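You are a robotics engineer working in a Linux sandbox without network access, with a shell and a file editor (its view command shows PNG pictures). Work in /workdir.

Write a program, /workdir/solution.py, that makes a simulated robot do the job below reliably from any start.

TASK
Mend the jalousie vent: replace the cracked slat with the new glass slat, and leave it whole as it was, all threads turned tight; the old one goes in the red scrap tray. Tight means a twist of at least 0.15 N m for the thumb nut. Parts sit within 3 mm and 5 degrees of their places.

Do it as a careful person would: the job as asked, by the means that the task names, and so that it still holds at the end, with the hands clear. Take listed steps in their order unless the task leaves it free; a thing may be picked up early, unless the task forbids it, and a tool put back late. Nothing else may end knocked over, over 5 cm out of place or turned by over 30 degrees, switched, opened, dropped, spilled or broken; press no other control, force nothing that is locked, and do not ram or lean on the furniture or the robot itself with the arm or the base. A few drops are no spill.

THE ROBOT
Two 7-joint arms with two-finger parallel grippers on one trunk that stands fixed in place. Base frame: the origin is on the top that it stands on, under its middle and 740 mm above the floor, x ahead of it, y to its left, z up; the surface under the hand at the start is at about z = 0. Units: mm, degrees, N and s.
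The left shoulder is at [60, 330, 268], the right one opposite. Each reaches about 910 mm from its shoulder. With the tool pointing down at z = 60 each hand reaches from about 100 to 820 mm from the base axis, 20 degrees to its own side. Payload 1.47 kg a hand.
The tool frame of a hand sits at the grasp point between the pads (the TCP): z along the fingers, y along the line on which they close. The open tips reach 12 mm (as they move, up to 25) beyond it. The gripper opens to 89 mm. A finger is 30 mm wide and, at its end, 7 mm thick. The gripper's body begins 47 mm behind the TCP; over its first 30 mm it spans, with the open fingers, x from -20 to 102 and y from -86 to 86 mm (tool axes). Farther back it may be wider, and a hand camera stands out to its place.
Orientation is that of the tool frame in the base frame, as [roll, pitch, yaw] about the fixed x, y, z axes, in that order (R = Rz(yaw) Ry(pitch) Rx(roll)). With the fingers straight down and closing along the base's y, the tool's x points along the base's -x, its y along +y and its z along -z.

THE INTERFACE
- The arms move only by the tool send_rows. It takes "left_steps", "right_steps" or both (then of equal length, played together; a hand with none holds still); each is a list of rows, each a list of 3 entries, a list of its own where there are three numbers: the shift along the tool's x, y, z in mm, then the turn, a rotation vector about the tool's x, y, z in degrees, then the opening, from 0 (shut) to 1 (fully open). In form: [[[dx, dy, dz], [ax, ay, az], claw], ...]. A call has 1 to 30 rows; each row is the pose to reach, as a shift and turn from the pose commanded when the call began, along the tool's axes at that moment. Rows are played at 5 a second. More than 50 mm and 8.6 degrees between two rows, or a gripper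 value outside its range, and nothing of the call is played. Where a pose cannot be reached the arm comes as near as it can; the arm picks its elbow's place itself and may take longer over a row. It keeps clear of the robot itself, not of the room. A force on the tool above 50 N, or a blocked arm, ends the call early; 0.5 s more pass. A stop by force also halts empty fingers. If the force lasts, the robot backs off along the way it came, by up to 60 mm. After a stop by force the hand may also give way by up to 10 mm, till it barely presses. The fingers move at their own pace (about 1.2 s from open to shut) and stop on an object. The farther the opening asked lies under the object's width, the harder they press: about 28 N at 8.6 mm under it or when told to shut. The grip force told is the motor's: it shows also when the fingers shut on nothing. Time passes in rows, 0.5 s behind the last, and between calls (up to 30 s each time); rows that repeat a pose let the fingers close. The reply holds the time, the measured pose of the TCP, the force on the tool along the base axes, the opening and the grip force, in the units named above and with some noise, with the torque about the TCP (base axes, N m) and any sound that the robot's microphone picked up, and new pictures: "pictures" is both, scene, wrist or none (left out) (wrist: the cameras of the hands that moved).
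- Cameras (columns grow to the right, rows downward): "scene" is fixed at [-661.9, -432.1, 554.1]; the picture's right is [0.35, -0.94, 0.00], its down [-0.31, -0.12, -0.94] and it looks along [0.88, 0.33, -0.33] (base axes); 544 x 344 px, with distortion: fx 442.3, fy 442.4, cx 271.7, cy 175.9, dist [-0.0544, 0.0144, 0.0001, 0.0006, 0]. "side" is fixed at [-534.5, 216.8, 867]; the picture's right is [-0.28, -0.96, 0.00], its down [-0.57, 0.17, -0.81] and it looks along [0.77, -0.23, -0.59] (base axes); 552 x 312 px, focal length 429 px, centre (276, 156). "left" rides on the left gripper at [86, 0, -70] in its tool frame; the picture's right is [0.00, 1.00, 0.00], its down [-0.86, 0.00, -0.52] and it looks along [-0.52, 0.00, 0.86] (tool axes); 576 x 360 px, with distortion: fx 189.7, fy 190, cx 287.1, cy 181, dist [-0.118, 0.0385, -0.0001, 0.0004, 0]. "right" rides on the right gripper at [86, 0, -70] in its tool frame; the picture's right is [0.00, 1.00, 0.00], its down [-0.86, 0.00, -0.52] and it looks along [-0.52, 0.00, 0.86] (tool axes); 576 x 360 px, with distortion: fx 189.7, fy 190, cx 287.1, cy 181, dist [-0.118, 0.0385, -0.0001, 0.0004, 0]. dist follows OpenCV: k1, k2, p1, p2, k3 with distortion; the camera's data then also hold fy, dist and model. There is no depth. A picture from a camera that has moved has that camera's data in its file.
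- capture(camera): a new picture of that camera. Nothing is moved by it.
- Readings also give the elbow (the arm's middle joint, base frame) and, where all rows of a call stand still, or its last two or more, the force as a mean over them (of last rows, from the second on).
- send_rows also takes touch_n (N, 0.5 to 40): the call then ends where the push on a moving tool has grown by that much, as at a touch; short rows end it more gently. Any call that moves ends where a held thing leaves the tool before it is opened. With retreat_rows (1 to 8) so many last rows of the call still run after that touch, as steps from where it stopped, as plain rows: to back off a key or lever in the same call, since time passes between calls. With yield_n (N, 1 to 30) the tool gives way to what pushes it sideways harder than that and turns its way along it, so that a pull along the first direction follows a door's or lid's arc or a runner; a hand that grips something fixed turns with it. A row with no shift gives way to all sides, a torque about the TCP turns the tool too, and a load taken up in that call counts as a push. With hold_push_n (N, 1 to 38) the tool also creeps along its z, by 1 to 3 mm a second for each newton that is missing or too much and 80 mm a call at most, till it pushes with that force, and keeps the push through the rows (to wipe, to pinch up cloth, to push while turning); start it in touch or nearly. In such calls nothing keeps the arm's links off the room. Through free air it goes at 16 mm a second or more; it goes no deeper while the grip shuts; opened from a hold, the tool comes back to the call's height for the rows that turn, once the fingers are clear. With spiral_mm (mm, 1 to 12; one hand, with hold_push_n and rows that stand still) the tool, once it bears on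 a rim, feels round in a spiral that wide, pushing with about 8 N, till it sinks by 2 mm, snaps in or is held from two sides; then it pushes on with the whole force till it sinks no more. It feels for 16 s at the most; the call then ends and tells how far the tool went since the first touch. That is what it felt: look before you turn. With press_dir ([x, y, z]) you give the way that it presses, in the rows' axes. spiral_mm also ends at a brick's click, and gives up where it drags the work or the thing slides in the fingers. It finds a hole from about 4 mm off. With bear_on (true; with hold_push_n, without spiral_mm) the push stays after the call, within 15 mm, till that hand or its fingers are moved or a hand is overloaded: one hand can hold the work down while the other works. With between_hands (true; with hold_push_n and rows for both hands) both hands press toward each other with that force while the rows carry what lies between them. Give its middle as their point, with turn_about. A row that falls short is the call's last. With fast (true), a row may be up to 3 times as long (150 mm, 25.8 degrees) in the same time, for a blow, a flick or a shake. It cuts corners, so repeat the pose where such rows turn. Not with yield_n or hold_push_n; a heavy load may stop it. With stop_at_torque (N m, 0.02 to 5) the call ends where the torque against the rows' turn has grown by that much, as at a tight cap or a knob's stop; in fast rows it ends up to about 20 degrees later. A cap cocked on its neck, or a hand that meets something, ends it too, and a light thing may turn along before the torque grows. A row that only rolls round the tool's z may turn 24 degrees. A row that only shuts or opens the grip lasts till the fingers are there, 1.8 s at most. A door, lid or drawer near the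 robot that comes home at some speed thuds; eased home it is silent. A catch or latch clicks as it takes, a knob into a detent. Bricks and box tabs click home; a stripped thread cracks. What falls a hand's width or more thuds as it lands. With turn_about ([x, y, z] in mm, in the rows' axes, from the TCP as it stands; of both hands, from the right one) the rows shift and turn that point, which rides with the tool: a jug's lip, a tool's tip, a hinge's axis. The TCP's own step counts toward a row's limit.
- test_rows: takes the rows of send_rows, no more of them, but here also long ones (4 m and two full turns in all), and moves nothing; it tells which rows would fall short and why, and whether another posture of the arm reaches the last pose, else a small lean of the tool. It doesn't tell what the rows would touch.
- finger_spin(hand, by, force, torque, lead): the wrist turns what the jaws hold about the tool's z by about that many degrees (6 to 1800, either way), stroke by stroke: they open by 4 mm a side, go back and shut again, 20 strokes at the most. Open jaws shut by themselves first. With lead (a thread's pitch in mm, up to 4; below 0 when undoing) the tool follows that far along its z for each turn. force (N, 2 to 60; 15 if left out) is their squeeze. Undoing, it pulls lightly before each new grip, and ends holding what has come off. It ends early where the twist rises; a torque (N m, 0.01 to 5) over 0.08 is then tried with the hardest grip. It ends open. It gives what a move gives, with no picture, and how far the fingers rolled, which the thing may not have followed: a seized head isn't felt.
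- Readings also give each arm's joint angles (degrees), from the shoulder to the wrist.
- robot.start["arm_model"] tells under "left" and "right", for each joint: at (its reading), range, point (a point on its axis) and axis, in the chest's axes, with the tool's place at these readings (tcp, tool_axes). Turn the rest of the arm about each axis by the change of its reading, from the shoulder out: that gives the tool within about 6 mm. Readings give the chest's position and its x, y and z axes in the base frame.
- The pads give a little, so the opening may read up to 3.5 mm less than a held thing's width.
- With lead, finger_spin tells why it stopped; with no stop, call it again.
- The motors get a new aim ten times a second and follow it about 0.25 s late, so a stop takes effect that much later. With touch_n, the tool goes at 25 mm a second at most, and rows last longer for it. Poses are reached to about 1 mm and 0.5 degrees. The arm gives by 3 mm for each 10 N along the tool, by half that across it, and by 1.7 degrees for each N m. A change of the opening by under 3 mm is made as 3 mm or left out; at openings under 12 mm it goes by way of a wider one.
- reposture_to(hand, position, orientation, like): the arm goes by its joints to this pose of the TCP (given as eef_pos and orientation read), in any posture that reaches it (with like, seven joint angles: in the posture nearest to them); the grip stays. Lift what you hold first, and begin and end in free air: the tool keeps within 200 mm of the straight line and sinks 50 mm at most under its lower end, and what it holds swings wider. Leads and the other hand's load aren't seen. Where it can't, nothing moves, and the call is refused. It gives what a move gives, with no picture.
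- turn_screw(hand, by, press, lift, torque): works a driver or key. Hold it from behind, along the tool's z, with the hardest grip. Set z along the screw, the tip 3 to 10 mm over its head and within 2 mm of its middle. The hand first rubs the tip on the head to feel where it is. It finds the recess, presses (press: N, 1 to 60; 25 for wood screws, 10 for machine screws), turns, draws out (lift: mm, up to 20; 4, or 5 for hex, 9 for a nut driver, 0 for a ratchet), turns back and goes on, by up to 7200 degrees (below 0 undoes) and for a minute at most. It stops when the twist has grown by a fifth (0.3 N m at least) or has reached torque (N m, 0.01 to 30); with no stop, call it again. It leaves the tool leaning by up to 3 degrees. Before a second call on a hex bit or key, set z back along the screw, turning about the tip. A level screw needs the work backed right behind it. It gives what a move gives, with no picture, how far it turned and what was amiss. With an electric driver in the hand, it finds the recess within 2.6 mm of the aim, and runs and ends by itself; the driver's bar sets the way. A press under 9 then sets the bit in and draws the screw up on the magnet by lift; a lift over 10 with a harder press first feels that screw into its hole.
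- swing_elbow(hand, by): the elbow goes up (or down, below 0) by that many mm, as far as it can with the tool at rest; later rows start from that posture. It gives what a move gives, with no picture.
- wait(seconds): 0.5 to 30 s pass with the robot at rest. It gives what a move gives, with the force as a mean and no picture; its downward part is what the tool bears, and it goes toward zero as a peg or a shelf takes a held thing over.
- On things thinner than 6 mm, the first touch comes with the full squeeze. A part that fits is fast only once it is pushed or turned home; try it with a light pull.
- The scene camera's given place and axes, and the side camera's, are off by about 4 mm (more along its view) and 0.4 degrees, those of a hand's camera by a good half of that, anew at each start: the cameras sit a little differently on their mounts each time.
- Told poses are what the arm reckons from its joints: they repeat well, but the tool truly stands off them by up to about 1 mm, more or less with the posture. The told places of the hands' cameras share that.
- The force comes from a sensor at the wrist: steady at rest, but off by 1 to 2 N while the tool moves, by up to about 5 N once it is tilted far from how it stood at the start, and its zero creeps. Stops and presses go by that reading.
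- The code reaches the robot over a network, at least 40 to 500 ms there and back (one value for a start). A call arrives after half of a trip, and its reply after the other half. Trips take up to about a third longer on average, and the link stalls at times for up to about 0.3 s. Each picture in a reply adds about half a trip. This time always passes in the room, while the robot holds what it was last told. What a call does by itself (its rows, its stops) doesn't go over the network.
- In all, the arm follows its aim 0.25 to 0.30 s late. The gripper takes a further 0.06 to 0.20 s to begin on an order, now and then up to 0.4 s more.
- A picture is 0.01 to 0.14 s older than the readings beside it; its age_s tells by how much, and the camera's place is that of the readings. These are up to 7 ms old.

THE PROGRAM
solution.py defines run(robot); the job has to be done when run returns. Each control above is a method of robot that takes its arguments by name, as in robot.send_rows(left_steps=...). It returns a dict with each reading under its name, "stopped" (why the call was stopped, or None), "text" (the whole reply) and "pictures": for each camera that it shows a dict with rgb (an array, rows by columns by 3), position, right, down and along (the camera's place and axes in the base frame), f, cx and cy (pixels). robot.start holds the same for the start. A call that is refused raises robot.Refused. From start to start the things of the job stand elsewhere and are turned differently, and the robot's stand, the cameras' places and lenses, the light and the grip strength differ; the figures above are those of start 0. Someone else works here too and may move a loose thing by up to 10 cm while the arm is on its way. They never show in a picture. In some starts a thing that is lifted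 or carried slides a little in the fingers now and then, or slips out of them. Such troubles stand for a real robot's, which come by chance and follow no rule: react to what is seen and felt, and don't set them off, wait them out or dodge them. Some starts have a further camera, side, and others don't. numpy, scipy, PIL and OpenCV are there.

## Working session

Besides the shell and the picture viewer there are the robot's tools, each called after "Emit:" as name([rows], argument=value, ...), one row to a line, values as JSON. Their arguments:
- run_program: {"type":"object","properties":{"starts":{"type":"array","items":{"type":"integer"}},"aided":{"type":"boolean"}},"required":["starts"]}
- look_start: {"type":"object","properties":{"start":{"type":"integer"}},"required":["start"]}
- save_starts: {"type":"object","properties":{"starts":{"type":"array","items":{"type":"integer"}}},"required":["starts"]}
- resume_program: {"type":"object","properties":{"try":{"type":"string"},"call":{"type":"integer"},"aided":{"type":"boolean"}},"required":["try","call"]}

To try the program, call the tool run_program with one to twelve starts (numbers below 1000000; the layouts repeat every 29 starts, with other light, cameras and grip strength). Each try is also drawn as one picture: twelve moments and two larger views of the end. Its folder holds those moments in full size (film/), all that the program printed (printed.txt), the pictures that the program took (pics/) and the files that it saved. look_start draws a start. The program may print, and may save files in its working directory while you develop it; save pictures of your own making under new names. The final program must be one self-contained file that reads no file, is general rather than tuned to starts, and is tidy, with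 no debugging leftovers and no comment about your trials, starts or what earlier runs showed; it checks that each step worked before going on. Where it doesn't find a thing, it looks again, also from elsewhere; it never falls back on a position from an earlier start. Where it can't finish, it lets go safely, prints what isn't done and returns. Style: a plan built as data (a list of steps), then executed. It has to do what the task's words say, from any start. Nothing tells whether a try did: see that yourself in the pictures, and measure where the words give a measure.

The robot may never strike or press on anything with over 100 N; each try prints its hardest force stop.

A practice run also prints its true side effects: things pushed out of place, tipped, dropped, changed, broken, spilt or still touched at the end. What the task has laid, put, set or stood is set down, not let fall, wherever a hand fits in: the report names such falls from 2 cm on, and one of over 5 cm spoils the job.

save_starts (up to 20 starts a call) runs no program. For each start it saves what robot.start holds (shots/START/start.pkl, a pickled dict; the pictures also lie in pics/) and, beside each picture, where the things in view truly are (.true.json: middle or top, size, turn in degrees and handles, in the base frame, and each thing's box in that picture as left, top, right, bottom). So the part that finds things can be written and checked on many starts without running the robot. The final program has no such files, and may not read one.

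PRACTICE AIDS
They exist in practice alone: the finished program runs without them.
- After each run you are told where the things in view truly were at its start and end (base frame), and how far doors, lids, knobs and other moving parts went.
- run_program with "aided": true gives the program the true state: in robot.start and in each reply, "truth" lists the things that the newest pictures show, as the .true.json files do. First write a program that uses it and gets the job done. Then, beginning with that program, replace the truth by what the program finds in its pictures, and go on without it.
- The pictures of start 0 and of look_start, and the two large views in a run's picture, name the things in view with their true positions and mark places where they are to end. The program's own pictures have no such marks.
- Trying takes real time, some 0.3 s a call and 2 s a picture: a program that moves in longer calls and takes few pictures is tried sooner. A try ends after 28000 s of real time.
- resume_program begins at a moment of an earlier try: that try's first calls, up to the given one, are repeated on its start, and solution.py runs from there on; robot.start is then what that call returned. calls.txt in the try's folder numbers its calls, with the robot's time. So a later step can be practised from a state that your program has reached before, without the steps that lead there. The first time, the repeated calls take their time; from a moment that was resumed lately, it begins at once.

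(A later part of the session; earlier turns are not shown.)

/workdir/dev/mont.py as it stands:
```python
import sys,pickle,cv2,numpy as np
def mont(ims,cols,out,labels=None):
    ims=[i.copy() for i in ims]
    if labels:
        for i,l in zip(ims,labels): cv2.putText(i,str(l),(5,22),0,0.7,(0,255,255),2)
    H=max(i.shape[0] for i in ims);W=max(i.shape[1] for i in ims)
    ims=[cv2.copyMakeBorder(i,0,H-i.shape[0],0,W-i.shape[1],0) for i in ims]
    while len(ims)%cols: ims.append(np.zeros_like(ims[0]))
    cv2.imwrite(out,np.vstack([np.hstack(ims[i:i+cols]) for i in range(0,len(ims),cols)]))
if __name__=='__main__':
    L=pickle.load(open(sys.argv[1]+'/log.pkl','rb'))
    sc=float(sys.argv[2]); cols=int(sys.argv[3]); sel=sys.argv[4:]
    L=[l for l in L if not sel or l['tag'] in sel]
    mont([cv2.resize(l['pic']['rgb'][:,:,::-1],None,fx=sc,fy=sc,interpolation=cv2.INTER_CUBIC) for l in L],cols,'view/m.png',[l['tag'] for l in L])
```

```bash
cd /workdir; ls runs; cut -c1-250 $(ls -d runs/*start0 | tail -1)/printed.txt
```

```text
003_start0
004_start0
005_start0
006_start0
006_start15
at t8/7 [287.5, -63.7, 119.4] e [ 0.5  0.3 -0.6] [0.1 0.1 0. ] F [0.2, 0.0, 0.3] M [0.01, 0.02, 0.0] g 50.0 0.0 J7 17.4  
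w t9/7 [287.3, -63.6, 119.8] e [ 0.3  0.4 -0.2] [ 0.1 -0.   0. ] F [0.2, -0.1, 0.3] M [0.0, 0.03, 0.01] g 50.0 0.0 J7 17.5  
w t10/8 [287.3, -63.6, 119.7] e [ 0.3  0.4 -0.3] [ 0.1 -0.   0. ] F [0.2, 0.0, 0.2] M [0.0, 0.03, 0.0] g 50.0 0.1 J7 17.5  
w t11/9 [287.3, -63.6, 119.7] e [ 0.3  0.4 -0.3] [ 0.1 -0.   0. ] F [0.1, -0.1, 0.1] M [0.02, 0.01, 0.01] g 50.0 0.1 J7 17.5  
dy0.5 t12/10 [287.3, -63.6, 119.7] e [ 0.3 -0.1 -0.3] [ 0.1 -0.   0. ] F [0.2, 0.0, 0.3] M [0.0, 0.04, 0.01] g 50.0 0.0 J7 17.5  
dy0.5 t13/11 [287.0, -62.7, 119.7] e [ 0.   0.3 -0.3] [ 0.1 -0.   0. ] F [0.0, -0.1, 0.3] M [0.01, 0.01, 0.01] g 50.0 0.0 J7 17.6  
dy-0.5 t14/11 [287.0, -62.8, 119.7] e [ 0.   0.7 -0.3] [ 0.1 -0.   0. ] F [0.2, 0.0, 0.3] M [0.01, 0.04, 0.0] g 50.0 0.0 J7 17.6  
dy-0.5 t15/12 [287.2, -63.9, 119.8] e [ 0.2  0.1 -0.2] [ 0.1 -0.   0. ] F [0.1, -0.2, 0.3] M [0.02, 0.02, 0.0] g 50.0 0.0 J7 17.5  
st t22/24 [286.7, -63.6, 120.3] e [-0.3  0.4 -0.4] [ 0.1 -0.1  0. ] F [0.2, -0.2, 0.1] M [-0.02, 0.04, 0.0] g 28.0 21.5 J7 -109.6  
st t80/123 [286.8, -63.4, 125.4] e [-0.2  0.6 -1.2] [-0.1  0.1  0. ] F [0.2, -0.3, -0.1] M [0.06, 0.02, 0.0] g 27.3 19.6 J7 -109.8  
pull t81/126 [286.9, -64.1, 141.1] e [-0.1 -0.1 -0.5] [-0.1  0.  -0.2] F [0.2, -0.3, -0.7] M [0.05, 0.03, 0.0] g 27.3 18.7 J7 -108.3  
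   T [('jalousi', [419.0, -4.0, 53.0], 24.0, 0), ('thumb n', [287.0, -64.0, 152.0], 107.0, 0), ('thumb n', [551.0, 56.0, 100.0], 24.0, 0)]
set t90/140 [300.2, -199.9, 26.9] e [0. 0. 0.] [0. 0. 0.] F [-0.2, -0.3, 0.7] M [0.01, 0.02, 0.01] g 27.3 19.2 J7 0.9 stopped in row 5 (right hand): the force on the tool changed by as much as was asked; the  
at t99/148 [551.5, 55.3, 119.2] e [ 0.5 -0.7 -0.8] [-0.1  0.1  0.1] F [0.2, -0.1, -0.1] M [0.02, 0.01, 0.0] g 50.4 0.0 J7 -2.6  
st t106/161 [550.2, 56.8, 119.8] e [-0.8  0.8 -0.9] [0.1 0.2 0.2] F [-2.1, 1.6, 0.2] M [0.04, 0.05, -0.02] g 28.0 21.7 J7 -125.2  
st t164/260 [550.5, 56.1, 125.4] e [-0.5  0.1 -1.2] [-0.   0.   0.2] F [-0.5, 1.8, -0.2] M [0.11, 0.06, 0.0] g 27.3 17.2 J7 -125.2  
pull t165/264 [551.3, 56.0, 140.8] e [ 0.3 -0.  -0.8] [-0.1 -0.1 -0. ] F [0.4, -0.3, -1.0] M [0.05, 0.05, 0.0] g 27.3 17.5 J7 -125.1  
   T [('jalousi', [419.0, -4.0, 53.0], 24.0, 0), ('thumb n', [300.0, -200.0, 8.0], 107.0, 0), ('thumb n', [552.0, 55.0, 152.0], 106.0, 0)]
set t177/281 [369.4, -300.6, 26.5] e [0. 0. 0.] [0. 0. 0.] F [0.0, -0.5, 0.6] M [0.05, 0.05, 0.01] g 27.3 16.8 J7 -25.4 stopped in row 5 (right hand): the force on the tool changed by as much as was asked; the  
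bar t190/294 [418.6, -3.9, 108.4] e [-0.4  0.1  0.4] [ 0.1  0.1 -0.3] F [0.2, -0.4, 0.1] M [0.07, 0.03, 0.01] g 40.2 0.1 J7 16.4  
grip t192/296 [418.6, -4.0, 108.4] e [-0.4  0.   0.4] [ 0.   0.1 -0.2] F [0.4, -0.4, 0.1] M [0.11, -0.07, 0.0] g 22.0 27.3 J7 16.3  
lift t193/299 [418.6, -4.3, 128.8] e [0. 0. 0.] [0. 0. 0.] F [-0.1, -0.4, -0.3] M [0.07, -0.01, 0.0] g 10.5 0.1 J7 16.7 stopped in row 5 (right hand): the held thing left the tool; the commanded pose is now the 
set t199/305 [517.0, -123.7, 25.2] e [0. 0. 0.] [0. 0. 0.] F [0.6, -0.3, 0.7] M [0.07, 0.03, 0.01] g 10.5 0.0 J7 -5.6 stopped in row 5 (right hand): the force on the tool changed by as much as was asked; the  
sl t215/321 [489.3, 27.5, 122.5] e [0. 0. 0.] [0. 0. 0.] F [-0.2, -1.2, -0.1] M [0.13, 0.11, -0.09] g 22.4 0.0 J7 -82.1 stopped in row 6 (right hand): the force on the tool changed by as much as was asked; the  
grip t217/324 [489.3, 27.5, 122.5] e [0. 0. 0.] [-0.   0.1 -0.1] F [0.2, -1.4, -0.9] M [0.16, 0.1, -0.1] g 0.0 20.8 J7 -82.1  
out t219/326 [499.7, 32.8, 142.2] e [ 0.6  0.4 -0.7] [ 0.1  0.  -0.1] F [0.2, -1.5, -0.9] M [0.17, 0.1, -0.11] g 0.0 21.5 J7 -80.8  
   T [('jalousi', [419.0, -4.0, 53.0], 24.0, 0), ('cracked', [446.0, 8.0, 44.0], 24.0, 31)]
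tray t227/335 [685.4, -93.5, 38.7] e [0. 0. 0.] [0. 0. 0.] F [1.1, 0.9, 0.4] M [-0.08, 0.12, -0.08] g 0.0 21.2 J7 -37.7 stopped in row 3 (right hand): the force on the tool changed by as much as was asked; the  
open t229/339 [688.0, -93.5, 45.1] e [2.6 0.  6.4] [ 0.2 -0.1 -0. ] F [2.7, 1.4, 8.3] M [-0.1, 0.4, -0.1] g 12.2 0.1 J7 -37.8  
back t231/341 [660.3, -96.5, 56.3] e [-0.6 -0.9  0.4] [-0.2 -0.2 -0. ] F [1.1, 1.0, 0.2] M [-0.07, 0.12, -0.09] g 14.0 0.0 J7 -38.8  
   T [('cracked', [446.0, 8.0, 44.0], 24.0, 31)]
new t252/366 [144.3, -7.6, 85.9] e [-0.7 -1.6 -1.6] [-0.1 -0.2  0. ] F [0.2, -0.3, -0.2] M [0.05, 0.03, 0.01] g 24.5 0.0 J7 -59.6  
grip t253/368 [144.4, -7.7, 85.9] e [-0.6 -1.7 -1.6] [-0.1 -0.2  0. ] F [0.5, -0.3, 0.0] M [-0.02, 0.02, 0.01] g 5.9 27.5 J7 -59.6  
up t255/372 [144.0, -7.1, 125.9] e [-1.  -1.1 -1.6] [-0.2 -0.2  0. ] F [0.4, -0.2, -1.8] M [0.03, 0.06, 0.0] g 5.9 27.7 J7 -57.9  
ins t264/389 [479.3, 24.6, 122.9] e [0. 0. 0.] [0. 0. 0.] F [-0.5, -2.2, 4.1] M [-0.02, 0.58, -0.08] g 16.4 27.5 J7 -96.7 stopped in row 10 (right hand): the force on the tool changed by as much as was asked; the 
   T [('glass s', [345.0, -37.0, 44.0], 24.0, 31), ('glass s', [396.0, -14.0, 44.0], 24.0, 31), ('glass s', [443.0, 10.0, 101.0], 22.0, 81), ('glass s', [496.0, 31.0, 44.0], 24.0, 31)]
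   T [('glass s', [345.0, -37.0, 44.0], 24.0, 31), ('glass s', [396.0, -14.0, 44.0], 24.0, 31), ('glass s', [442.0, 9.0, 96.0], -68.0, 90), ('glass s', [496.0, 31.0, 44.0], 24.0, 31)]
grip t275/403 [520.3, -122.3, 25.3] e [ 2.8  1.7 -2.2] [ 0.5 -1.2  0.2] F [0.1, -1.8, 2.4] M [0.01, 0.05, 0.02] g 10.1 0.3 J7 -45.2  
over t281/408 [420.5, -3.3, 135.9] e [ 1.5  0.7 -4.1] [ 0.8 -1.2  0.2] F [0.2, -0.4, 0.0] M [0.08, 0.04, 0.01] g 10.1 0.0 J7 -25.7  
bar in t283/411 [420.9, -3.0, 123.9] e [0. 0. 0.] [0. 0. 0.] F [-0.1, -0.4, 0.7] M [0.05, 0.07, 0.0] g 10.1 0.1 J7 -25.8 stopped in row 7 (right hand): the force on the tool changed by as much as was asked; the  
   T [('jalousi', [419.0, -4.0, 53.0], 24.0, 0), ('keeper ', [418.0, -4.0, 87.0], 24.0, 0)]
grip t292/420 [298.9, -199.6, 27.7] e [-1.1  0.4 -0.3] [ 0.1 -0.1 -0.2] F [0.3, -0.4, 0.1] M [0.06, 0.04, 0.01] g 27.3 18.9 J7 -57.9  
nut on t302/437 [286.6, -64.2, 133.0] e [0. 0. 0.] [0. 0. 0.] F [0.7, -1.1, -0.8] M [0.03, 0.03, 0.01] g 26.9 19.4 J7 62.0 stopped in row 6 (right hand): the force on the tool changed by as much as was asked; the  
   T [('thumb n', [286.0, -63.0, 114.0], 15.0, 0), ('thumb n', [369.0, -301.0, 8.0], 109.0, 0)]
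st t305/443 [286.4, -63.4, 133.4] e [-0.2  0.8  1.1] [   0.3   -0.8 -172.2] F [0.3, -0.4, -0.7] M [0.08, 0.04, 0.01] g 26.9 19.0 J7 175.0  ["right hand out of reach, approached as far as the arm can: row 5 (row 5: the arm would meet the robot's body;
   T [('jalousi', [419.0, -4.0, 53.0], 24.0, 0), ('thumb n', [287.0, -63.0, 114.0], -98.0, 0), ('thumb n', [369.0, -301.0, 8.0], 109.0, 0)]
st t312/455 [286.8, -63.5, 133.0] e [0.2 0.7 1.5] [   1.    -0.8 -172.5] F [3.7, 0.1, -0.1] M [0.03, 0.0, 0.03] g 27.3 20.7 J7 175.4  
   T [('jalousi', [419.0, -4.0, 53.0], 24.0, 0), ('thumb n', [287.0, -63.0, 106.0], -7.0, 0), ('thumb n', [369.0, -301.0, 8.0], 109.0, 0)]
st t319/467 [286.8, -63.7, 131.8] e [0.2 0.5 1. ] [   0.6   -0.7 -172.7] F [0.4, -0.5, 0.0] M [0.08, 0.03, 0.02] g 27.6 21.6 J7 175.5  
st t326/478 [286.7, -63.5, 131.1] e [0.1 0.7 1. ] [   0.3   -0.7 -172.4] F [0.6, -0.4, -0.2] M [0.08, 0.06, 0.01] g 28.0 21.1 J7 175.2  
st t333/487 [286.7, -63.7, 130.5] e [0.1 0.5 1.2] [   0.6   -0.5 -172.6] F [0.7, -0.6, 0.1] M [0.12, 0.02, 0.02] g 27.6 21.1 J7 175.4  
st t340/497 [286.6, -63.7, 130.0] e [-0.   0.5  1.4] [   0.3   -0.5 -172.5] F [1.1, -0.4, 0.2] M [0.1, 0.06, 0.02] g 27.3 21.3 J7 175.3  
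st t348/508 [287.2, -63.6, 129.1] e [0.6 0.6 1.2] [   0.9   -0.8 -172.5] F [3.9, 0.2, 0.1] M [0.13, -0.02, 0.03] g 27.3 19.6 J7 175.4  
st t354/519 [286.7, -63.6, 128.4] e [0.1 0.6 1.3] [   0.7   -0.7 -172.8] F [3.4, 0.2, 0.0] M [0.08, -0.02, 0.02] g 27.6 21.3 J7 175.5  
   T [('jalousi', [419.0, -4.0, 53.0], 24.0, 0), ('thumb n', [287.0, -63.0, 101.0], -152.0, 0), ('thumb n', [369.0, -301.0, 8.0], 109.0, 0)]
st t362/530 [286.4, -63.4, 127.8] e [-0.2  0.8  1.4] [   0.6   -0.7 -172.5] F [-0.1, -0.6, 0.0] M [0.09, 0.0, 0.0] g 28.0 22.1 J7 175.3  
   T [('jalousi', [419.0, -4.0, 53.0], 24.0, 0), ('thumb n', [287.0, -63.0, 101.0], -56.0, 0), ('thumb n', [369.0, -301.0, 8.0], 109.0, 0)]
st t368/538 [286.2, -63.5, 127.7] e [0. 0. 0.] [0. 0. 0.] F [0.3, -1.2, 0.6] M [0.12, 0.1, -0.03] g 27.6 21.2 J7 -9.2 stopped in row 6 (right hand): the torque grew by the amount asked; the commanded pose is  
   T [('jalousi', [419.0, -4.0, 53.0], 24.0, 0), ('thumb n', [287.0, -63.0, 101.0], -90.0, 0), ('thumb n', [369.0, -301.0, 8.0], 109.0, 0)]
w t369/542 [286.2, -63.5, 127.7] e [0. 0. 0.] [-0.  -0.   0.3] F [-0.1, -0.3, -0.1] M [0.11, 0.06, -0.03] g 27.6 21.4 J7 -9.5  
open t370/544 [286.2, -63.5, 127.7] e [0. 0. 0.] [-0.  -0.   0.3] F [0.3, -0.5, 0.0] M [0.08, 0.05, 0.0] g 44.8 0.0 J7 -9.5  
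up t371/545 [286.8, -64.5, 170.3] e [-0.2 -0.5  0.3] [ 0.1 -0.1  0.3] F [0.2, -0.6, -0.1] M [0.1, 0.04, 0.01] g 44.8 0.1 J7 -8.4  
grip t379/552 [371.0, -299.6, 28.5] e [1.  0.4 0.5] [-0.1  0.2  0.1] F [-0.1, -0.4, 0.3] M [0.07, 0.01, 0.0] g 27.3 20.1 J7 -40.6  
nut on t387/566 [550.4, 57.4, 134.7] e [0. 0. 0.] [0. 0. 0.] F [0.0, -0.6, 0.6] M [0.09, 0.03, 0.0] g 27.3 19.5 J7 71.7 stopped in row 6 (right hand): the force on the tool changed by as much as was asked; the  
   T [('thumb n', [287.0, -63.0, 101.0], -90.0, 0), ('thumb n', [549.0, 60.0, 115.0], 15.0, 1)]
st t390/575 [550.4, 57.9, 134.6] e [-0.   0.5  0.6] [   0.    -0.8 -170.4] F [0.3, -0.3, -0.2] M [0.07, 0.04, 0.0] g 27.3 19.9 J7 175.3  ['right hand out of reach, approached as far as the arm can: row 5 (row 5: joint 7 at its end (1 is at the should
   T [('jalousi', [419.0, -4.0, 53.0], 24.0, 0), ('thumb n', [287.0, -63.0, 101.0], -90.0, 0), ('thumb n', [553.0, 58.0, 115.0], -97.0, 1)]
st t398/584 [549.7, 57.7, 133.8] e [-0.7  0.3  0.6] [  -0.    -0.6 -171. ] F [0.1, -0.6, -0.2] M [0.1, 0.01, 0.0] g 19.6 0.1 J7 175.8  
   T [('jalousi', [419.0, -4.0, 53.0], 24.0, 0), ('thumb n', [287.0, -63.0, 101.0], -90.0, 0), ('thumb n', [752.0, 209.0, 14.0], -177.0, 90)]
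st t405/591 [549.9, 57.9, 133.6] e [-0.5  0.5  1.1] [   0.2   -0.8 -170.6] F [0.1, -0.5, -0.2] M [0.09, 0.02, 0.01] g 19.6 0.1 J7 175.4  
st t412/597 [550.1, 57.8, 132.5] e [-0.3  0.4  0.7] [   0.2   -0.8 -170.6] F [0.3, -0.5, -0.2] M [0.08, 0.05, 0.0] g 19.6 0.1 J7 175.4  
st t419/603 [549.9, 57.6, 131.5] e [-0.5  0.2  0.5] [  -0.    -0.6 -170.9] F [0.2, -0.6, -0.2] M [0.11, 0.03, 0.0] g 19.6 0.2 J7 175.6  
st t426/609 [550.1, 57.5, 131.4] e [-0.3  0.1  1.1] [ 1.000e-01 -6.000e-01 -1.708e+02] F [0.2, -0.5, -0.2] M [0.09, 0.04, 0.01] g 19.6 0.1 J7 175.5  
st t433/615 [550.1, 57.5, 130.6] e [-0.3  0.1  1. ] [ 1.000e-01 -6.000e-01 -1.707e+02] F [0.2, -0.6, -0.2] M [0.11, 0.03, 0.0] g 19.6 0.0 J7 175.3  
st t440/621 [550.1, 57.2, 129.4] e [-0.3 -0.2  0.6] [  -0.    -0.6 -170.8] F [0.3, -0.7, -0.6] M [0.14, 0.06, 0.0] g 19.6 0.0 J7 175.4  
   T [('jalousi', [419.0, -4.0, 53.0], 24.0, 0), ('thumb n', [287.0, -63.0, 101.0], -90.0, 0), ('thumb n', [752.0, 209.0, 14.0], -177.0, 90)]
st t448/628 [550.1, 57.5, 128.9] e [-0.3  0.1  0.8] [   0.    -0.8 -170.6] F [0.0, -0.6, -0.3] M [0.11, 0.0, 0.0] g 19.6 0.1 J7 175.3  
   T [('jalousi', [419.0, -4.0, 53.0], 24.0, 0), ('thumb n', [287.0, -63.0, 101.0], -90.0, 0), ('thumb n', [752.0, 209.0, 14.0], -177.0, 90)]
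st t455/635 [550.5, 57.4, 128.0] e [0.1 0.  0.6] [   0.2   -0.8 -170.8] F [0.3, -0.6, -0.2] M [0.11, 0.04, 0.01] g 19.6 0.0 J7 175.4  
   T [('jalousi', [419.0, -4.0, 53.0], 24.0, 0), ('thumb n', [287.0, -63.0, 101.0], -90.0, 0), ('thumb n', [752.0, 209.0, 14.0], -177.0, 90)]
st t463/643 [550.1, 57.5, 127.2] e [-0.3  0.1  0.6] [ 1.000e-01 -6.000e-01 -1.709e+02] F [0.2, -0.4, -0.3] M [0.08, 0.02, 0.0] g 19.6 0.0 J7 175.5  
   T [('jalousi', [419.0, -4.0, 53.0], 24.0, 0), ('thumb n', [287.0, -63.0, 101.0], -90.0, 0), ('thumb n', [752.0, 209.0, 14.0], -177.0, 90)]
w t468/647 [550.3, 57.7, 127.2] e [-0.1  0.3  0.6] [  -0.    -0.4 -170.7] F [0.3, -0.8, -0.3] M [0.14, 0.03, 0.0] g 35.7 0.2 J7 -87.8  
open t469/648 [550.3, 57.7, 127.2] e [-0.1  0.3  0.6] [  -0.    -0.4 -170.7] F [0.2, -0.7, -0.4] M [0.13, 0.04, 0.0] g 44.8 0.1 J7 -87.8  
up t470/649 [548.6, 59.2, 170.5] e [-2.4  3.2  0.5] [ 1.000e-01 -5.000e-01 -1.707e+02] F [0.4, -0.9, 0.1] M [0.16, 0.06, 0.01] g 44.8 0.0 J7 -86.3  
```

```bash
cd /workdir; sed -n '19,52p' runs/006_start15/printed.txt | cut -c1-260;  python3 dev/mont.py runs/006_start0 1.0 3 n0_off bar_a bar_h bar_g bar_up stud slot1 n0_over n0_on
```

```text
set t187/304 [370.0, -300.3, 26.9] e [0. 0. 0.] [0. 0. 0.] F [-0.3, -0.1, -0.2] M [0.01, -0.05, 0.01] g 28.0 21.6 J7 -17.9 stopped in row 5 (right hand): the force on the tool changed by as much as was asked; the  ['the left forearm leant on something, up to 1
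bar t202/318 [451.1, 3.8, 108.4] e [-0.4 -0.7  0.4] [-0.1 -0.2 -0.1] F [0.2, -0.2, 0.4] M [0.03, 0.02, 0.02] g 40.0 0.2 J7 16.4  ['stops so far: 1']
grip t205/322 [451.6, 4.1, 107.8] e [ 0.1 -0.4 -0.2] [-0.1 -0.2 -0.1] F [0.1, -0.2, 0.1] M [0.03, 0.0, 0.01] g 22.0 27.6 J7 16.3  ['stops so far: 1']
lift t208/327 [452.0, 4.8, 135.7] e [0.5 0.3 0.7] [-0.1 -0.2 -0.1] F [0.0, -0.4, -0.4] M [0.06, 0.0, 0.01] g 22.0 27.6 J7 18.0  ['stops so far: 1']
set t214/335 [491.1, -150.3, 30.7] e [0. 0. 0.] [0. 0. 0.] F [-1.3, -0.5, 1.3] M [0.14, -0.31, 0.04] g 22.0 27.8 J7 -8.0 stopped in row 4 (right hand): the force on the tool changed by as much as was asked; the  ['stops so far: 1']
sl t234/354 [494.2, 14.8, 78.1] e [-5.2 -1.8 -0.5] [ 0.3 -0.4  0.3] F [-0.3, -0.4, 0.1] M [0.05, -0.02, -0.02] g 22.0 0.1 J7 -84.0  ['stops so far: 1']
grip t236/358 [496.0, 14.5, 76.7] e [-3.4 -2.1 -1.9] [ 0.2 -0.9  0.1] F [3.6, 0.8, 0.0] M [0.06, -0.21, -0.07] g 6.0 28.1 J7 -83.9  ['stops so far: 1']
out t240/367 [530.7, 22.8, 143.0] e [-6.1 -3.3  0.1] [ 0.5 -0.8 -0.1] F [0.3, -0.9, -1.6] M [0.11, 0.0, -0.06] g 6.0 27.5 J7 -62.5  ['the left forearm leant on something, up to 5 N', 'stops so far: 1']
   T [('jalousi', [451.0, 4.0, 53.0], 14.0, 0), ('cracked', [513.0, 20.0, 111.0], 14.0, 30)]
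tray t248/383 [751.4, 50.8, 105.3] e [0. 0. 0.] [0. 0. 0.] F [-1.9, -0.5, 3.1] M [-0.02, -0.06, 0.01] g 0.0 21.6 J7 11.8 stopped in row 2 (right hand): the force on the tool changed by as much as was asked; the  ['the left forearm leant on something, up to 13 
open t251/389 [751.9, 50.9, 107.0] e [0.5 0.1 1.7] [-0.  -0.3  0.1] F [-3.0, -1.5, 4.3] M [-0.03, -0.11, 0.02] g 14.0 0.1 J7 12.2  ['stops so far: 1']
back t254/393 [727.1, 51.1, 121.0] e [ 0.2 -1.  -1.5] [-0.  -0.1 -0. ] F [-0.3, -0.3, 0.0] M [0.02, -0.04, 0.06] g 14.0 0.0 J7 15.0  ['stops so far: 1']
   T [('cracked', [691.0, 44.0, 45.0], -15.0, 63)]
new t278/418 [202.4, 93.3, 86.0] e [ 0.4  0.3 -1.5] [ 0.  -0.2  0.1] F [0.0, -0.4, -0.1] M [0.04, 0.0, 0.02] g 24.8 0.0 J7 -23.2  ['stops so far: 1']
grip t281/421 [202.3, 93.4, 86.2] e [ 0.3  0.4 -1.3] [ 0.  -0.1  0.1] F [-0.7, -0.5, 0.4] M [-0.06, 0.03, -0.03] g 6.0 27.6 J7 -23.3  ['stops so far: 1']
up t283/424 [202.6, 92.6, 126.0] e [ 0.6 -0.4 -1.5] [ 0.  -0.2 -0. ] F [0.1, -0.3, -1.7] M [0.04, 0.02, 0.01] g 6.0 27.2 J7 -26.3  ['stops so far: 1']
ins t292/440 [503.2, 29.3, 123.6] e [0. 0. 0.] [0. 0. 0.] F [-1.7, -0.6, -1.2] M [0.07, 0.02, 0.03] g 6.0 27.7 J7 -65.9 stopped in row 7 (right hand): the force on the tool changed by as much as was asked; the  ['stops so far: 1']
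   T [('glass s', [556.0, 59.0, 44.0], -2.0, 30), ('glass s', [611.0, 58.0, 44.0], -2.0, 30), ('glass s', [483.0, 23.0, 84.0], 14.0, 29), ('glass s', [721.0, 55.0, 44.0], -2.0, 32)]
   T [('glass s', [556.0, 59.0, 44.0], -2.0, 30), ('glass s', [611.0, 58.0, 44.0], -2.0, 30), ('glass s', [419.0, -3.0, 3.0], -10.0, 90), ('glass s', [721.0, 55.0, 44.0], -2.0, 32)]
grip t304/453 [490.7, -151.4, 25.2] e [-0.3  1.5  1.1] [ 0.3 -0.   0.1] F [-0.7, 1.6, 3.1] M [0.18, 0.04, 0.01] g 22.0 27.8 J7 8.1  ['stops so far: 2, the hardest at 84 N']
over t309/460 [451.0, 5.1, 139.1] e [-0.5  0.6 -0.9] [0. 0. 0.] F [0.0, -0.5, -0.6] M [0.07, -0.01, 0.02] g 22.0 27.8 J7 28.7  ['stops so far: 2, the hardest at 84 N']
bar in t313/465 [451.1, 5.5, 104.0] e [-0.4  1.  -1. ] [0. 0. 0.] F [0.0, -0.5, -0.4] M [0.07, 0.0, 0.02] g 22.0 28.0 J7 29.2  ['stops so far: 2, the hardest at 84 N']
   T [('jalousi', [636.0, 57.0, 53.0], -2.0, 0), ('keeper ', [453.0, 6.0, 85.0], 14.0, 0)]
grip t322/475 [299.7, -199.0, 27.1] e [-0.3  1.  -0.9] [-0.1 -0.3 -0. ] F [-0.1, -0.3, 0.2] M [0.04, -0.01, 0.02] g 27.6 21.4 J7 -5.0  ['stops so far: 2, the hardest at 84 N']
nut on t333/489 [310.5, -30.4, 119.2] e [-0.4  0.6 -0.8] [ 0.  -0.2  0. ] F [0.3, -0.5, -0.6] M [0.07, 0.03, 0.02] g 27.6 21.8 J7 106.4  ['stops so far: 2, the hardest at 84 N']
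   T [('thumb n', [311.0, -30.0, 100.0], 6.0, 1), ('thumb n', [371.0, -300.0, 8.0], 93.0, 0)]
st t337/497 [310.9, -30.2, 118.3] e [-0.   0.8 -1. ] [   0.3    0.2 -171.6] F [0.2, -0.5, -0.9] M [0.06, 0.02, 0.01] g 27.6 21.5 J7 175.2  ["right hand out of reach, approached as far as the arm can: row 5 (row 5: the arm would meet the robot's body; short by 
   T [('jalousi', [636.0, 57.0, 53.0], -2.0, 0), ('thumb n', [311.0, -30.0, 100.0], -106.0, 1), ('thumb n', [371.0, -300.0, 8.0], 93.0, 0)]
st t345/505 [310.7, -30.1, 118.3] e [-0.2  0.9 -0.2] [   0.5   -0.3 -171.7] F [0.1, -0.4, 0.1] M [0.05, 0.02, 0.01] g 19.6 0.0 J7 175.7  ['stops so far: 2, the hardest at 84 N']
   T [('jalousi', [636.0, 57.0, 53.0], -2.0, 0), ('thumb n', [261.0, -114.0, 8.0], 60.0, 180), ('thumb n', [371.0, -300.0, 8.0], 93.0, 0)]
st t353/512 [310.3, -29.5, 117.2] e [-0.6  1.5 -0.6] [   0.5    0.  -171.8] F [0.0, -0.1, 0.0] M [0.02, 0.0, 0.01] g 19.6 0.0 J7 175.7  ['stops so far: 2, the hardest at 84 N']
st t361/518 [311.1, -30.1, 116.7] e [ 0.2  0.9 -0.4] [   0.3   -0.3 -171.9] F [0.0, -0.5, 0.1] M [0.06, 0.01, 0.0] g 19.6 0.0 J7 175.7  ['stops so far: 2, the hardest at 84 N']
st t368/524 [310.3, -29.9, 116.1] e [-0.6  1.1 -0.2] [ 6.00e-01 -1.00e-01 -1.72e+02] F [0.2, -0.5, -0.1] M [0.06, 0.04, 0.01] g 19.6 0.1 J7 175.8  ['stops so far: 2, the hardest at 84 N']
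st t376/530 [311.1, -30.2, 114.9] e [ 0.2  0.8 -0.7] [ 1.000e-01  2.000e-01 -1.718e+02] F [0.1, -0.5, -0.1] M [0.05, 0.02, 0.02] g 19.6 0.1 J7 175.4  ['stops so far: 2, the hardest at 84 N']
```

View /workdir/view/m.png

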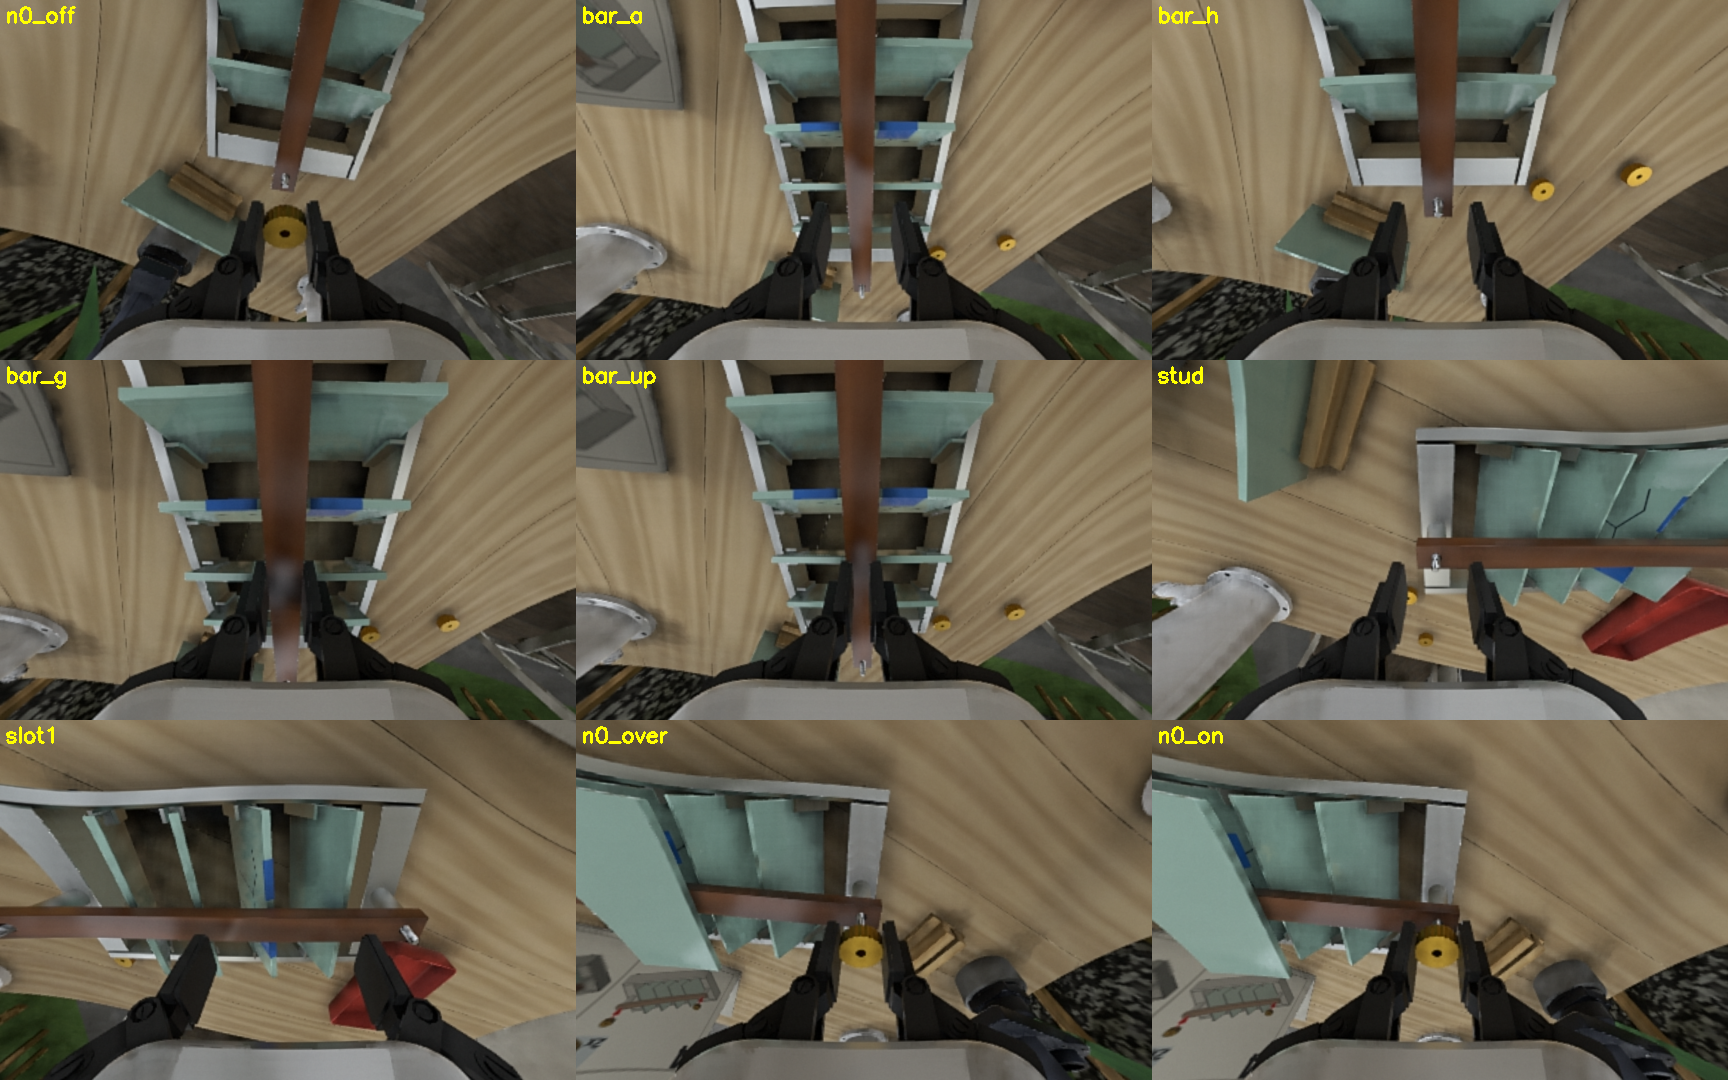

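View /workdir/runs/006_start15/film.png

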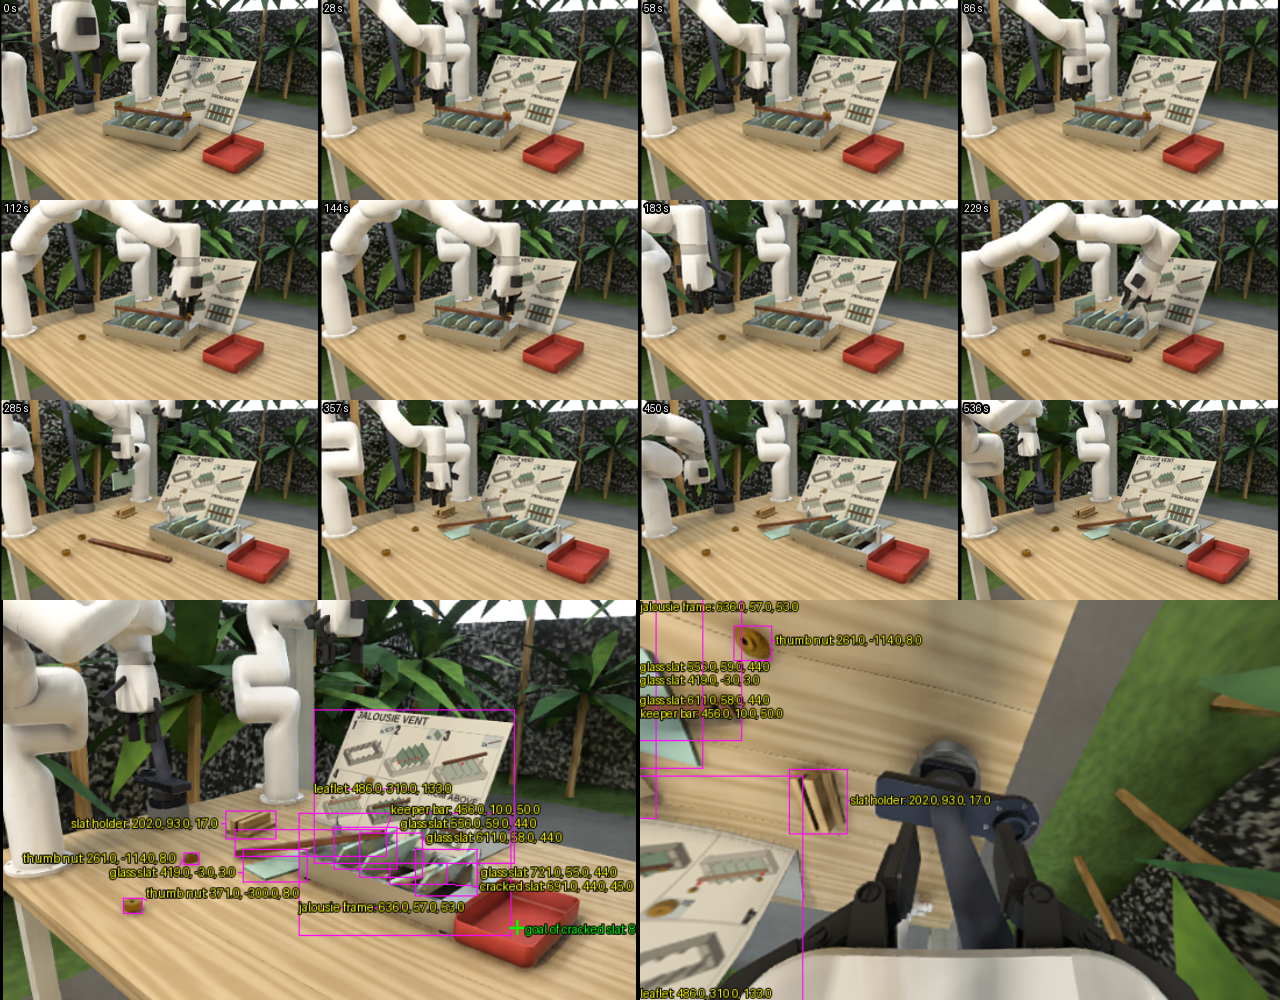

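```bash
cd /workdir; python3 -c "
import pickle,numpy as np
T=pickle.load(open('runs/006_start15/trace.pkl','rb'))
for i,t in enumerate(T[:112]):
    r=t['rep']; h=t['h']
    ex=[x for x in r['text'].split('\n') if not x.startswith(('left_','right_','chest','time_s','right j','left j','stops so'))]
    if i<5 or 33<i<42 or i>56: print(i,r['time_s'],np.round(r[h+'_eef_pos']).astype(int),np.round(r[h+'_joint angles']).astype(int),np.round(r[h+'_elbow']).astype(int),str(ex or '')[:200])
"
```

```text
0 1.8 [331 272 388] [  33  -39  -13  123   -8   95 -158] [-54 419 528] ['the left forearm leant on something, up to 28 N', 'stopped in row 5 (left hand): the arm was blocked (forearm on something outside); the commanded pose is now the measured one']
1 6.3 [311 -31 180] [ 82 -13 -30 137  -8  55  22] [  83 -358  564] ['the left forearm leant on something, up to 15 N']
2 8.1 [311 -31 120] [ 81  -6 -31 142  -5  43  19] [  89 -322  564] ['the left forearm leant on something, up to 19 N']
3 13.3 [310 -30 121] [ 81  -6 -31 142  -5  43  19] [  89 -322  564] ['the left forearm leant on something, up to 15 N']
4 14.4 [310 -30 121] [ 81  -6 -31 142  -5  43  19] [  89 -322  564] ['the left forearm leant on something, up to 14 N']
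34 107.8 [592  40 120] [ 68  54 -54  74  43  73 111] [ 196 -109  415] ['the left forearm leant on something, up to 13 N']
35 112.3 [592  40 121] [  41   41   -9   76    7   63 -136] [ 240 -183  454] ['the left forearm leant on something, up to 18 N']
36 116.3 [592  40 120] [ 67  54 -52  74  42  72 111] [ 198 -112  416] ['the left forearm leant on something, up to 12 N']
37 120.8 [592  40 121] [  40   41   -8   76    6   63 -135] [ 241 -185  455] ['the left forearm leant on something, up to 17 N']
38 125.3 [592  40 122] [ 68  54 -54  74  43  73 111] [ 196 -111  417] ['the left forearm leant on something, up to 15 N']
39 129.0 [592  40 122] [  41   41   -9   76    6   63 -136] [ 240 -184  454] ['the left forearm leant on something, up to 19 N']
40 132.5 [592  40 123] [ 68  54 -53  74  42  73 111] [ 196 -111  417] ['the left forearm leant on something, up to 15 N']
41 136.4 [592  40 123] [  40   41   -8   76    6   63 -136] [ 241 -185  455] ['the left forearm leant on something, up to 18 N']
57 188.7 [ 370 -300   27] [ 68  -7 -66 161 -16  23 -18] [ 100 -360  561] ['the left forearm leant on something, up to 10 N']
58 190.9 [ 369 -300  170] [ 51 -38 -43 152 -29  61  -6] [  -5 -469  523] ['the left forearm leant on something, up to 14 N']
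59 194.2 [451   4 150] [ 73  16 -34 114  10  53  19] [ 124 -224  539] ['the left forearm leant on something, up to 5 N']
60 197.3 [311 -30 135] [ 79  -8 -29 142  -6  46  41] [  85 -332  565] 
61 200.3 [451   4 140] [ 73  17 -35 114  12  52  18] [ 125 -218  536] 
62 202.5 [451   4 108] [ 72  20 -33 116  14  48  16] [ 131 -205  529] 
63 205.0 [452   4 108] [ 72  20 -33 116  14  48  16] [ 132 -204  528] 
64 207.6 [452   5 136] [ 72  17 -34 114  12  52  18] [ 127 -216  535] 
65 209.3 [451   4 170] [ 73  14 -34 112   9  56  20] [ 122 -230  542] 
66 211.0 [ 490 -151  170] [ 62   4 -40 124   3  53   6] [ 118 -293  558] ['the left forearm leant on something, up to 7 N']
67 212.5 [ 491 -151   37] [ 58  22 -35 129  22  35  -8] [ 165 -217  523] 
68 214.2 [ 491 -150   31] [ 58  23 -35 129  23  34  -8] [ 167 -214  520] ["stopped in row 4 (right hand): the force on the tool changed by as much as was asked; the commanded pose now lies on the row's line, as far along as the tool got"]
69 215.7 [ 491 -150   31] [ 58  23 -35 129  23  34  -8] [ 167 -214  520] 
70 217.9 [ 490 -151  170] [ 64   4 -42 124   3  53   6] [ 117 -293  558] 
71 219.6 [ 345 -188  170] [ 60 -31 -32 152 -19  56  28] [  28 -440  543] 
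72 221.2 [ 345 -188   70] [ 64 -14 -40 159 -17  34  25] [  76 -375  562] 
73 223.2 [ 345 -188  170] [ 61 -31 -33 151 -20  57  29] [  30 -442  542] 
74 226.3 [311 -31 141] [ 92 -10 -41 141  -9  48 -47] [  95 -343  563] 
75 229.2 [528  24 139] [ 39  70 -29  24  35 118 -76] [ 303 -168  327] ['right hand out of reach, approached as far as the arm can: row 6 (row 6: the arm is stretched; short by 6.0 mm and 1.0 degrees)', 'the left forearm leant on something, up to 7 N']
76 233.5 [494  15  78] [ 52  56 -32  63  32  98 -84] [ 248 -136  394] 
77 235.8 [496  14  77] [ 52  56 -33  63  32  98 -84] [ 247 -136  394] 
78 240.5 [531  23 143] [ 26  71  34  22 -19 118 -62] [ 309 -176  322] ['the left forearm leant on something, up to 5 N']
79 242.1 [530  23 143] [ 26  71  34  23 -18 117 -62] [ 309 -176  323] ['right hand out of reach, approached as far as the arm can: row 1 (row 1: the arm is stretched; short by 40.0 mm and 0.0 degrees)']
80 245.5 [741  42 104] [ 34  50  -3  77 -78  26  11] [ 278 -189  414] ['the left forearm leant on something, up to 4 N', 'stopped in row 11 (right hand): the held thing left the tool; the commanded pose is now the measured one']
81 247.2 [752  50 104] [ 34  53  -3  73 -79  25  12] [ 283 -185  402] ['the left forearm leant on something, up to 13 N']
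82 248.4 [751  51 105] [ 34  53  -3  74 -79  25  12] [ 282 -184  402] ['the left forearm leant on something, up to 13 N', "stopped in row 2 (right hand): the force on the tool changed by as much as was asked; the commanded pose now lies on the row's line, as far along a
83 251.0 [752  51 107] [ 34  53  -3  74 -79  25  12] [ 281 -184  403] 
84 253.6 [727  51 121] [ 36  47  -4  80 -81  26  15] [ 265 -186  428] 
85 256.0 [728  51 272] [ 32  35   4  80 -64  34  -8] [ 238 -217  478] 
86 258.3 [452   4 229] [ 14  10  28 107  -5  65 -60] [ 145 -283  549] 
87 259.8 [510  19 124] [ 17  27  24 101 -13  55 -58] [ 223 -258  507] 
88 261.6 [527  -8 124] [ 14  27  24 102 -13  54 -61] [ 224 -268  508] ['the left forearm leant on something, up to 6 N']
89 263.9 [535 -37 139] [ 17  54  23  54  -7 104 -69] [ 308 -233  401] ['the left forearm leant on something, up to 4 N']
90 265.8 [526  22 120] [ 25  65  22  37  -7 109 -64] [ 310 -190  349] ['the left forearm leant on something, up to 4 N']
91 269.6 [433  -1 128] [ 30  13  12 119  -3  49  30] [ 153 -264  543] 
92 271.5 [433  -1 198] [ 29   7  13 114  -2  60  28] [ 130 -278  552] 
93 274.6 [202  93 196] [ 43  -3  28 125   1  57 -29] [  67 -290  563] 
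94 276.5 [202  94 107] [ 43   7  28 132  -5  42 -25] [ 102 -256  553] 
95 278.4 [202  93  86] [ 44  10  28 133  -7  39 -23] [ 111 -247  549] 
96 280.7 [202  93  86] [ 44  10  28 133  -7  39 -23] [ 111 -247  549] 
97 282.9 [203  93 126] [ 43   4  29 131  -3  46 -26] [  92 -266  557] 
98 284.5 [203  93 216] [ 42  -4  29 123   2  60 -30] [  61 -295  564] 
99 287.8 [512  30 211] [ 31  62  14  24   0 120 -64] [ 297 -175  360] ['right hand out of reach, approached as far as the arm can: row 8 (row 8: the arm is stretched; short by 26.0 mm and 2.0 degrees)']
100 289.1 [514  31 142] [ 28  56  14  48   0 104 -66] [ 293 -191  390] 
101 292.0 [503  29 124] [ 27  53  14  56   1  98 -66] [ 288 -198  405] ["stopped in row 7 (right hand): the force on the tool changed by as much as was asked; the commanded pose now lies on the row's line, as far along as the tool got"]
102 294.0 [505  28 123] [ 28  53  14  56   1  98 -65] [ 289 -197  405] 
103 295.6 [536  24 138] [ 29  65  13  31  -1 111 -67] [ 306 -180  344] 
104 297.2 [535  23 155] [ 30  67  13  24  -1 116 -66] [ 306 -176  334] ['right hand out of reach, approached as far as the arm can: row 1 (row 1: the arm is stretched; short by 9.0 mm and 0.0 degrees)']
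105 300.6 [ 489 -152  136] [ 24   6  -2 126   0  48   9] [ 135 -298  554] 
106 302.4 [ 491 -153   24] [ 24  20  -2 129   0  31   8] [ 196 -271  526] ['stopped in row 4 (right hand): the force on the tool passed its limit at 84 N (the readings are from after the stop); the commanded pose is now the measured one']
107 304.1 [ 491 -151   25] [ 24  20  -1 129   1  31   8] [ 196 -271  526] 
108 305.8 [ 489 -151  169] [ 24   3  -1 123   0  54   9] [ 123 -303  558] 
109 307.5 [451   5 170] [ 34  12   7 112  -2  56  28] [ 150 -262  544] 
110 309.0 [451   5 139] [ 34  14   7 114  -3  52  29] [ 159 -256  539] 
111 312.9 [451   6 104] [ 34  18   7 116  -3  47  29] [ 172 -247  531] 
```

```bash
cd /workdir
python3 - <<'E'
import pickle,cv2,numpy as np,sys
sys.path.insert(0,'dev')
from mont import mont
L={l['tag']:l for l in pickle.load(open('runs/006_start15/log.pkl','rb'))}
L0={l['tag']:l for l in pickle.load(open('runs/006_start0/log.pkl','rb'))}
def crop(l,x,y,w,h,s): return cv2.resize(l['pic']['rgb'][y:y+h,x:x+w,::-1],None,fx=s,fy=s,interpolation=cv2.INTER_CUBIC)
ims=[crop(L['bar_hole'],228,150,120,100,4.5),crop(L['stud'],228,160,120,100,4.5),crop(L0['bar_h'],228,160,120,100,4.5),crop(L0['n0_over'],228,170,120,100,4.5),crop(L0['n1_over'],228,170,120,100,4.5),crop(L0['n0_a'],228,170,120,100,4.5)]
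mont(ims,3,'view/m1.png')
mont([crop(L[k],0,0,576,360,1.4) for k in ('sl_a','sl_g','sl_out','slot5')],2,'view/m.png')
E
```

```text
(no output)
```

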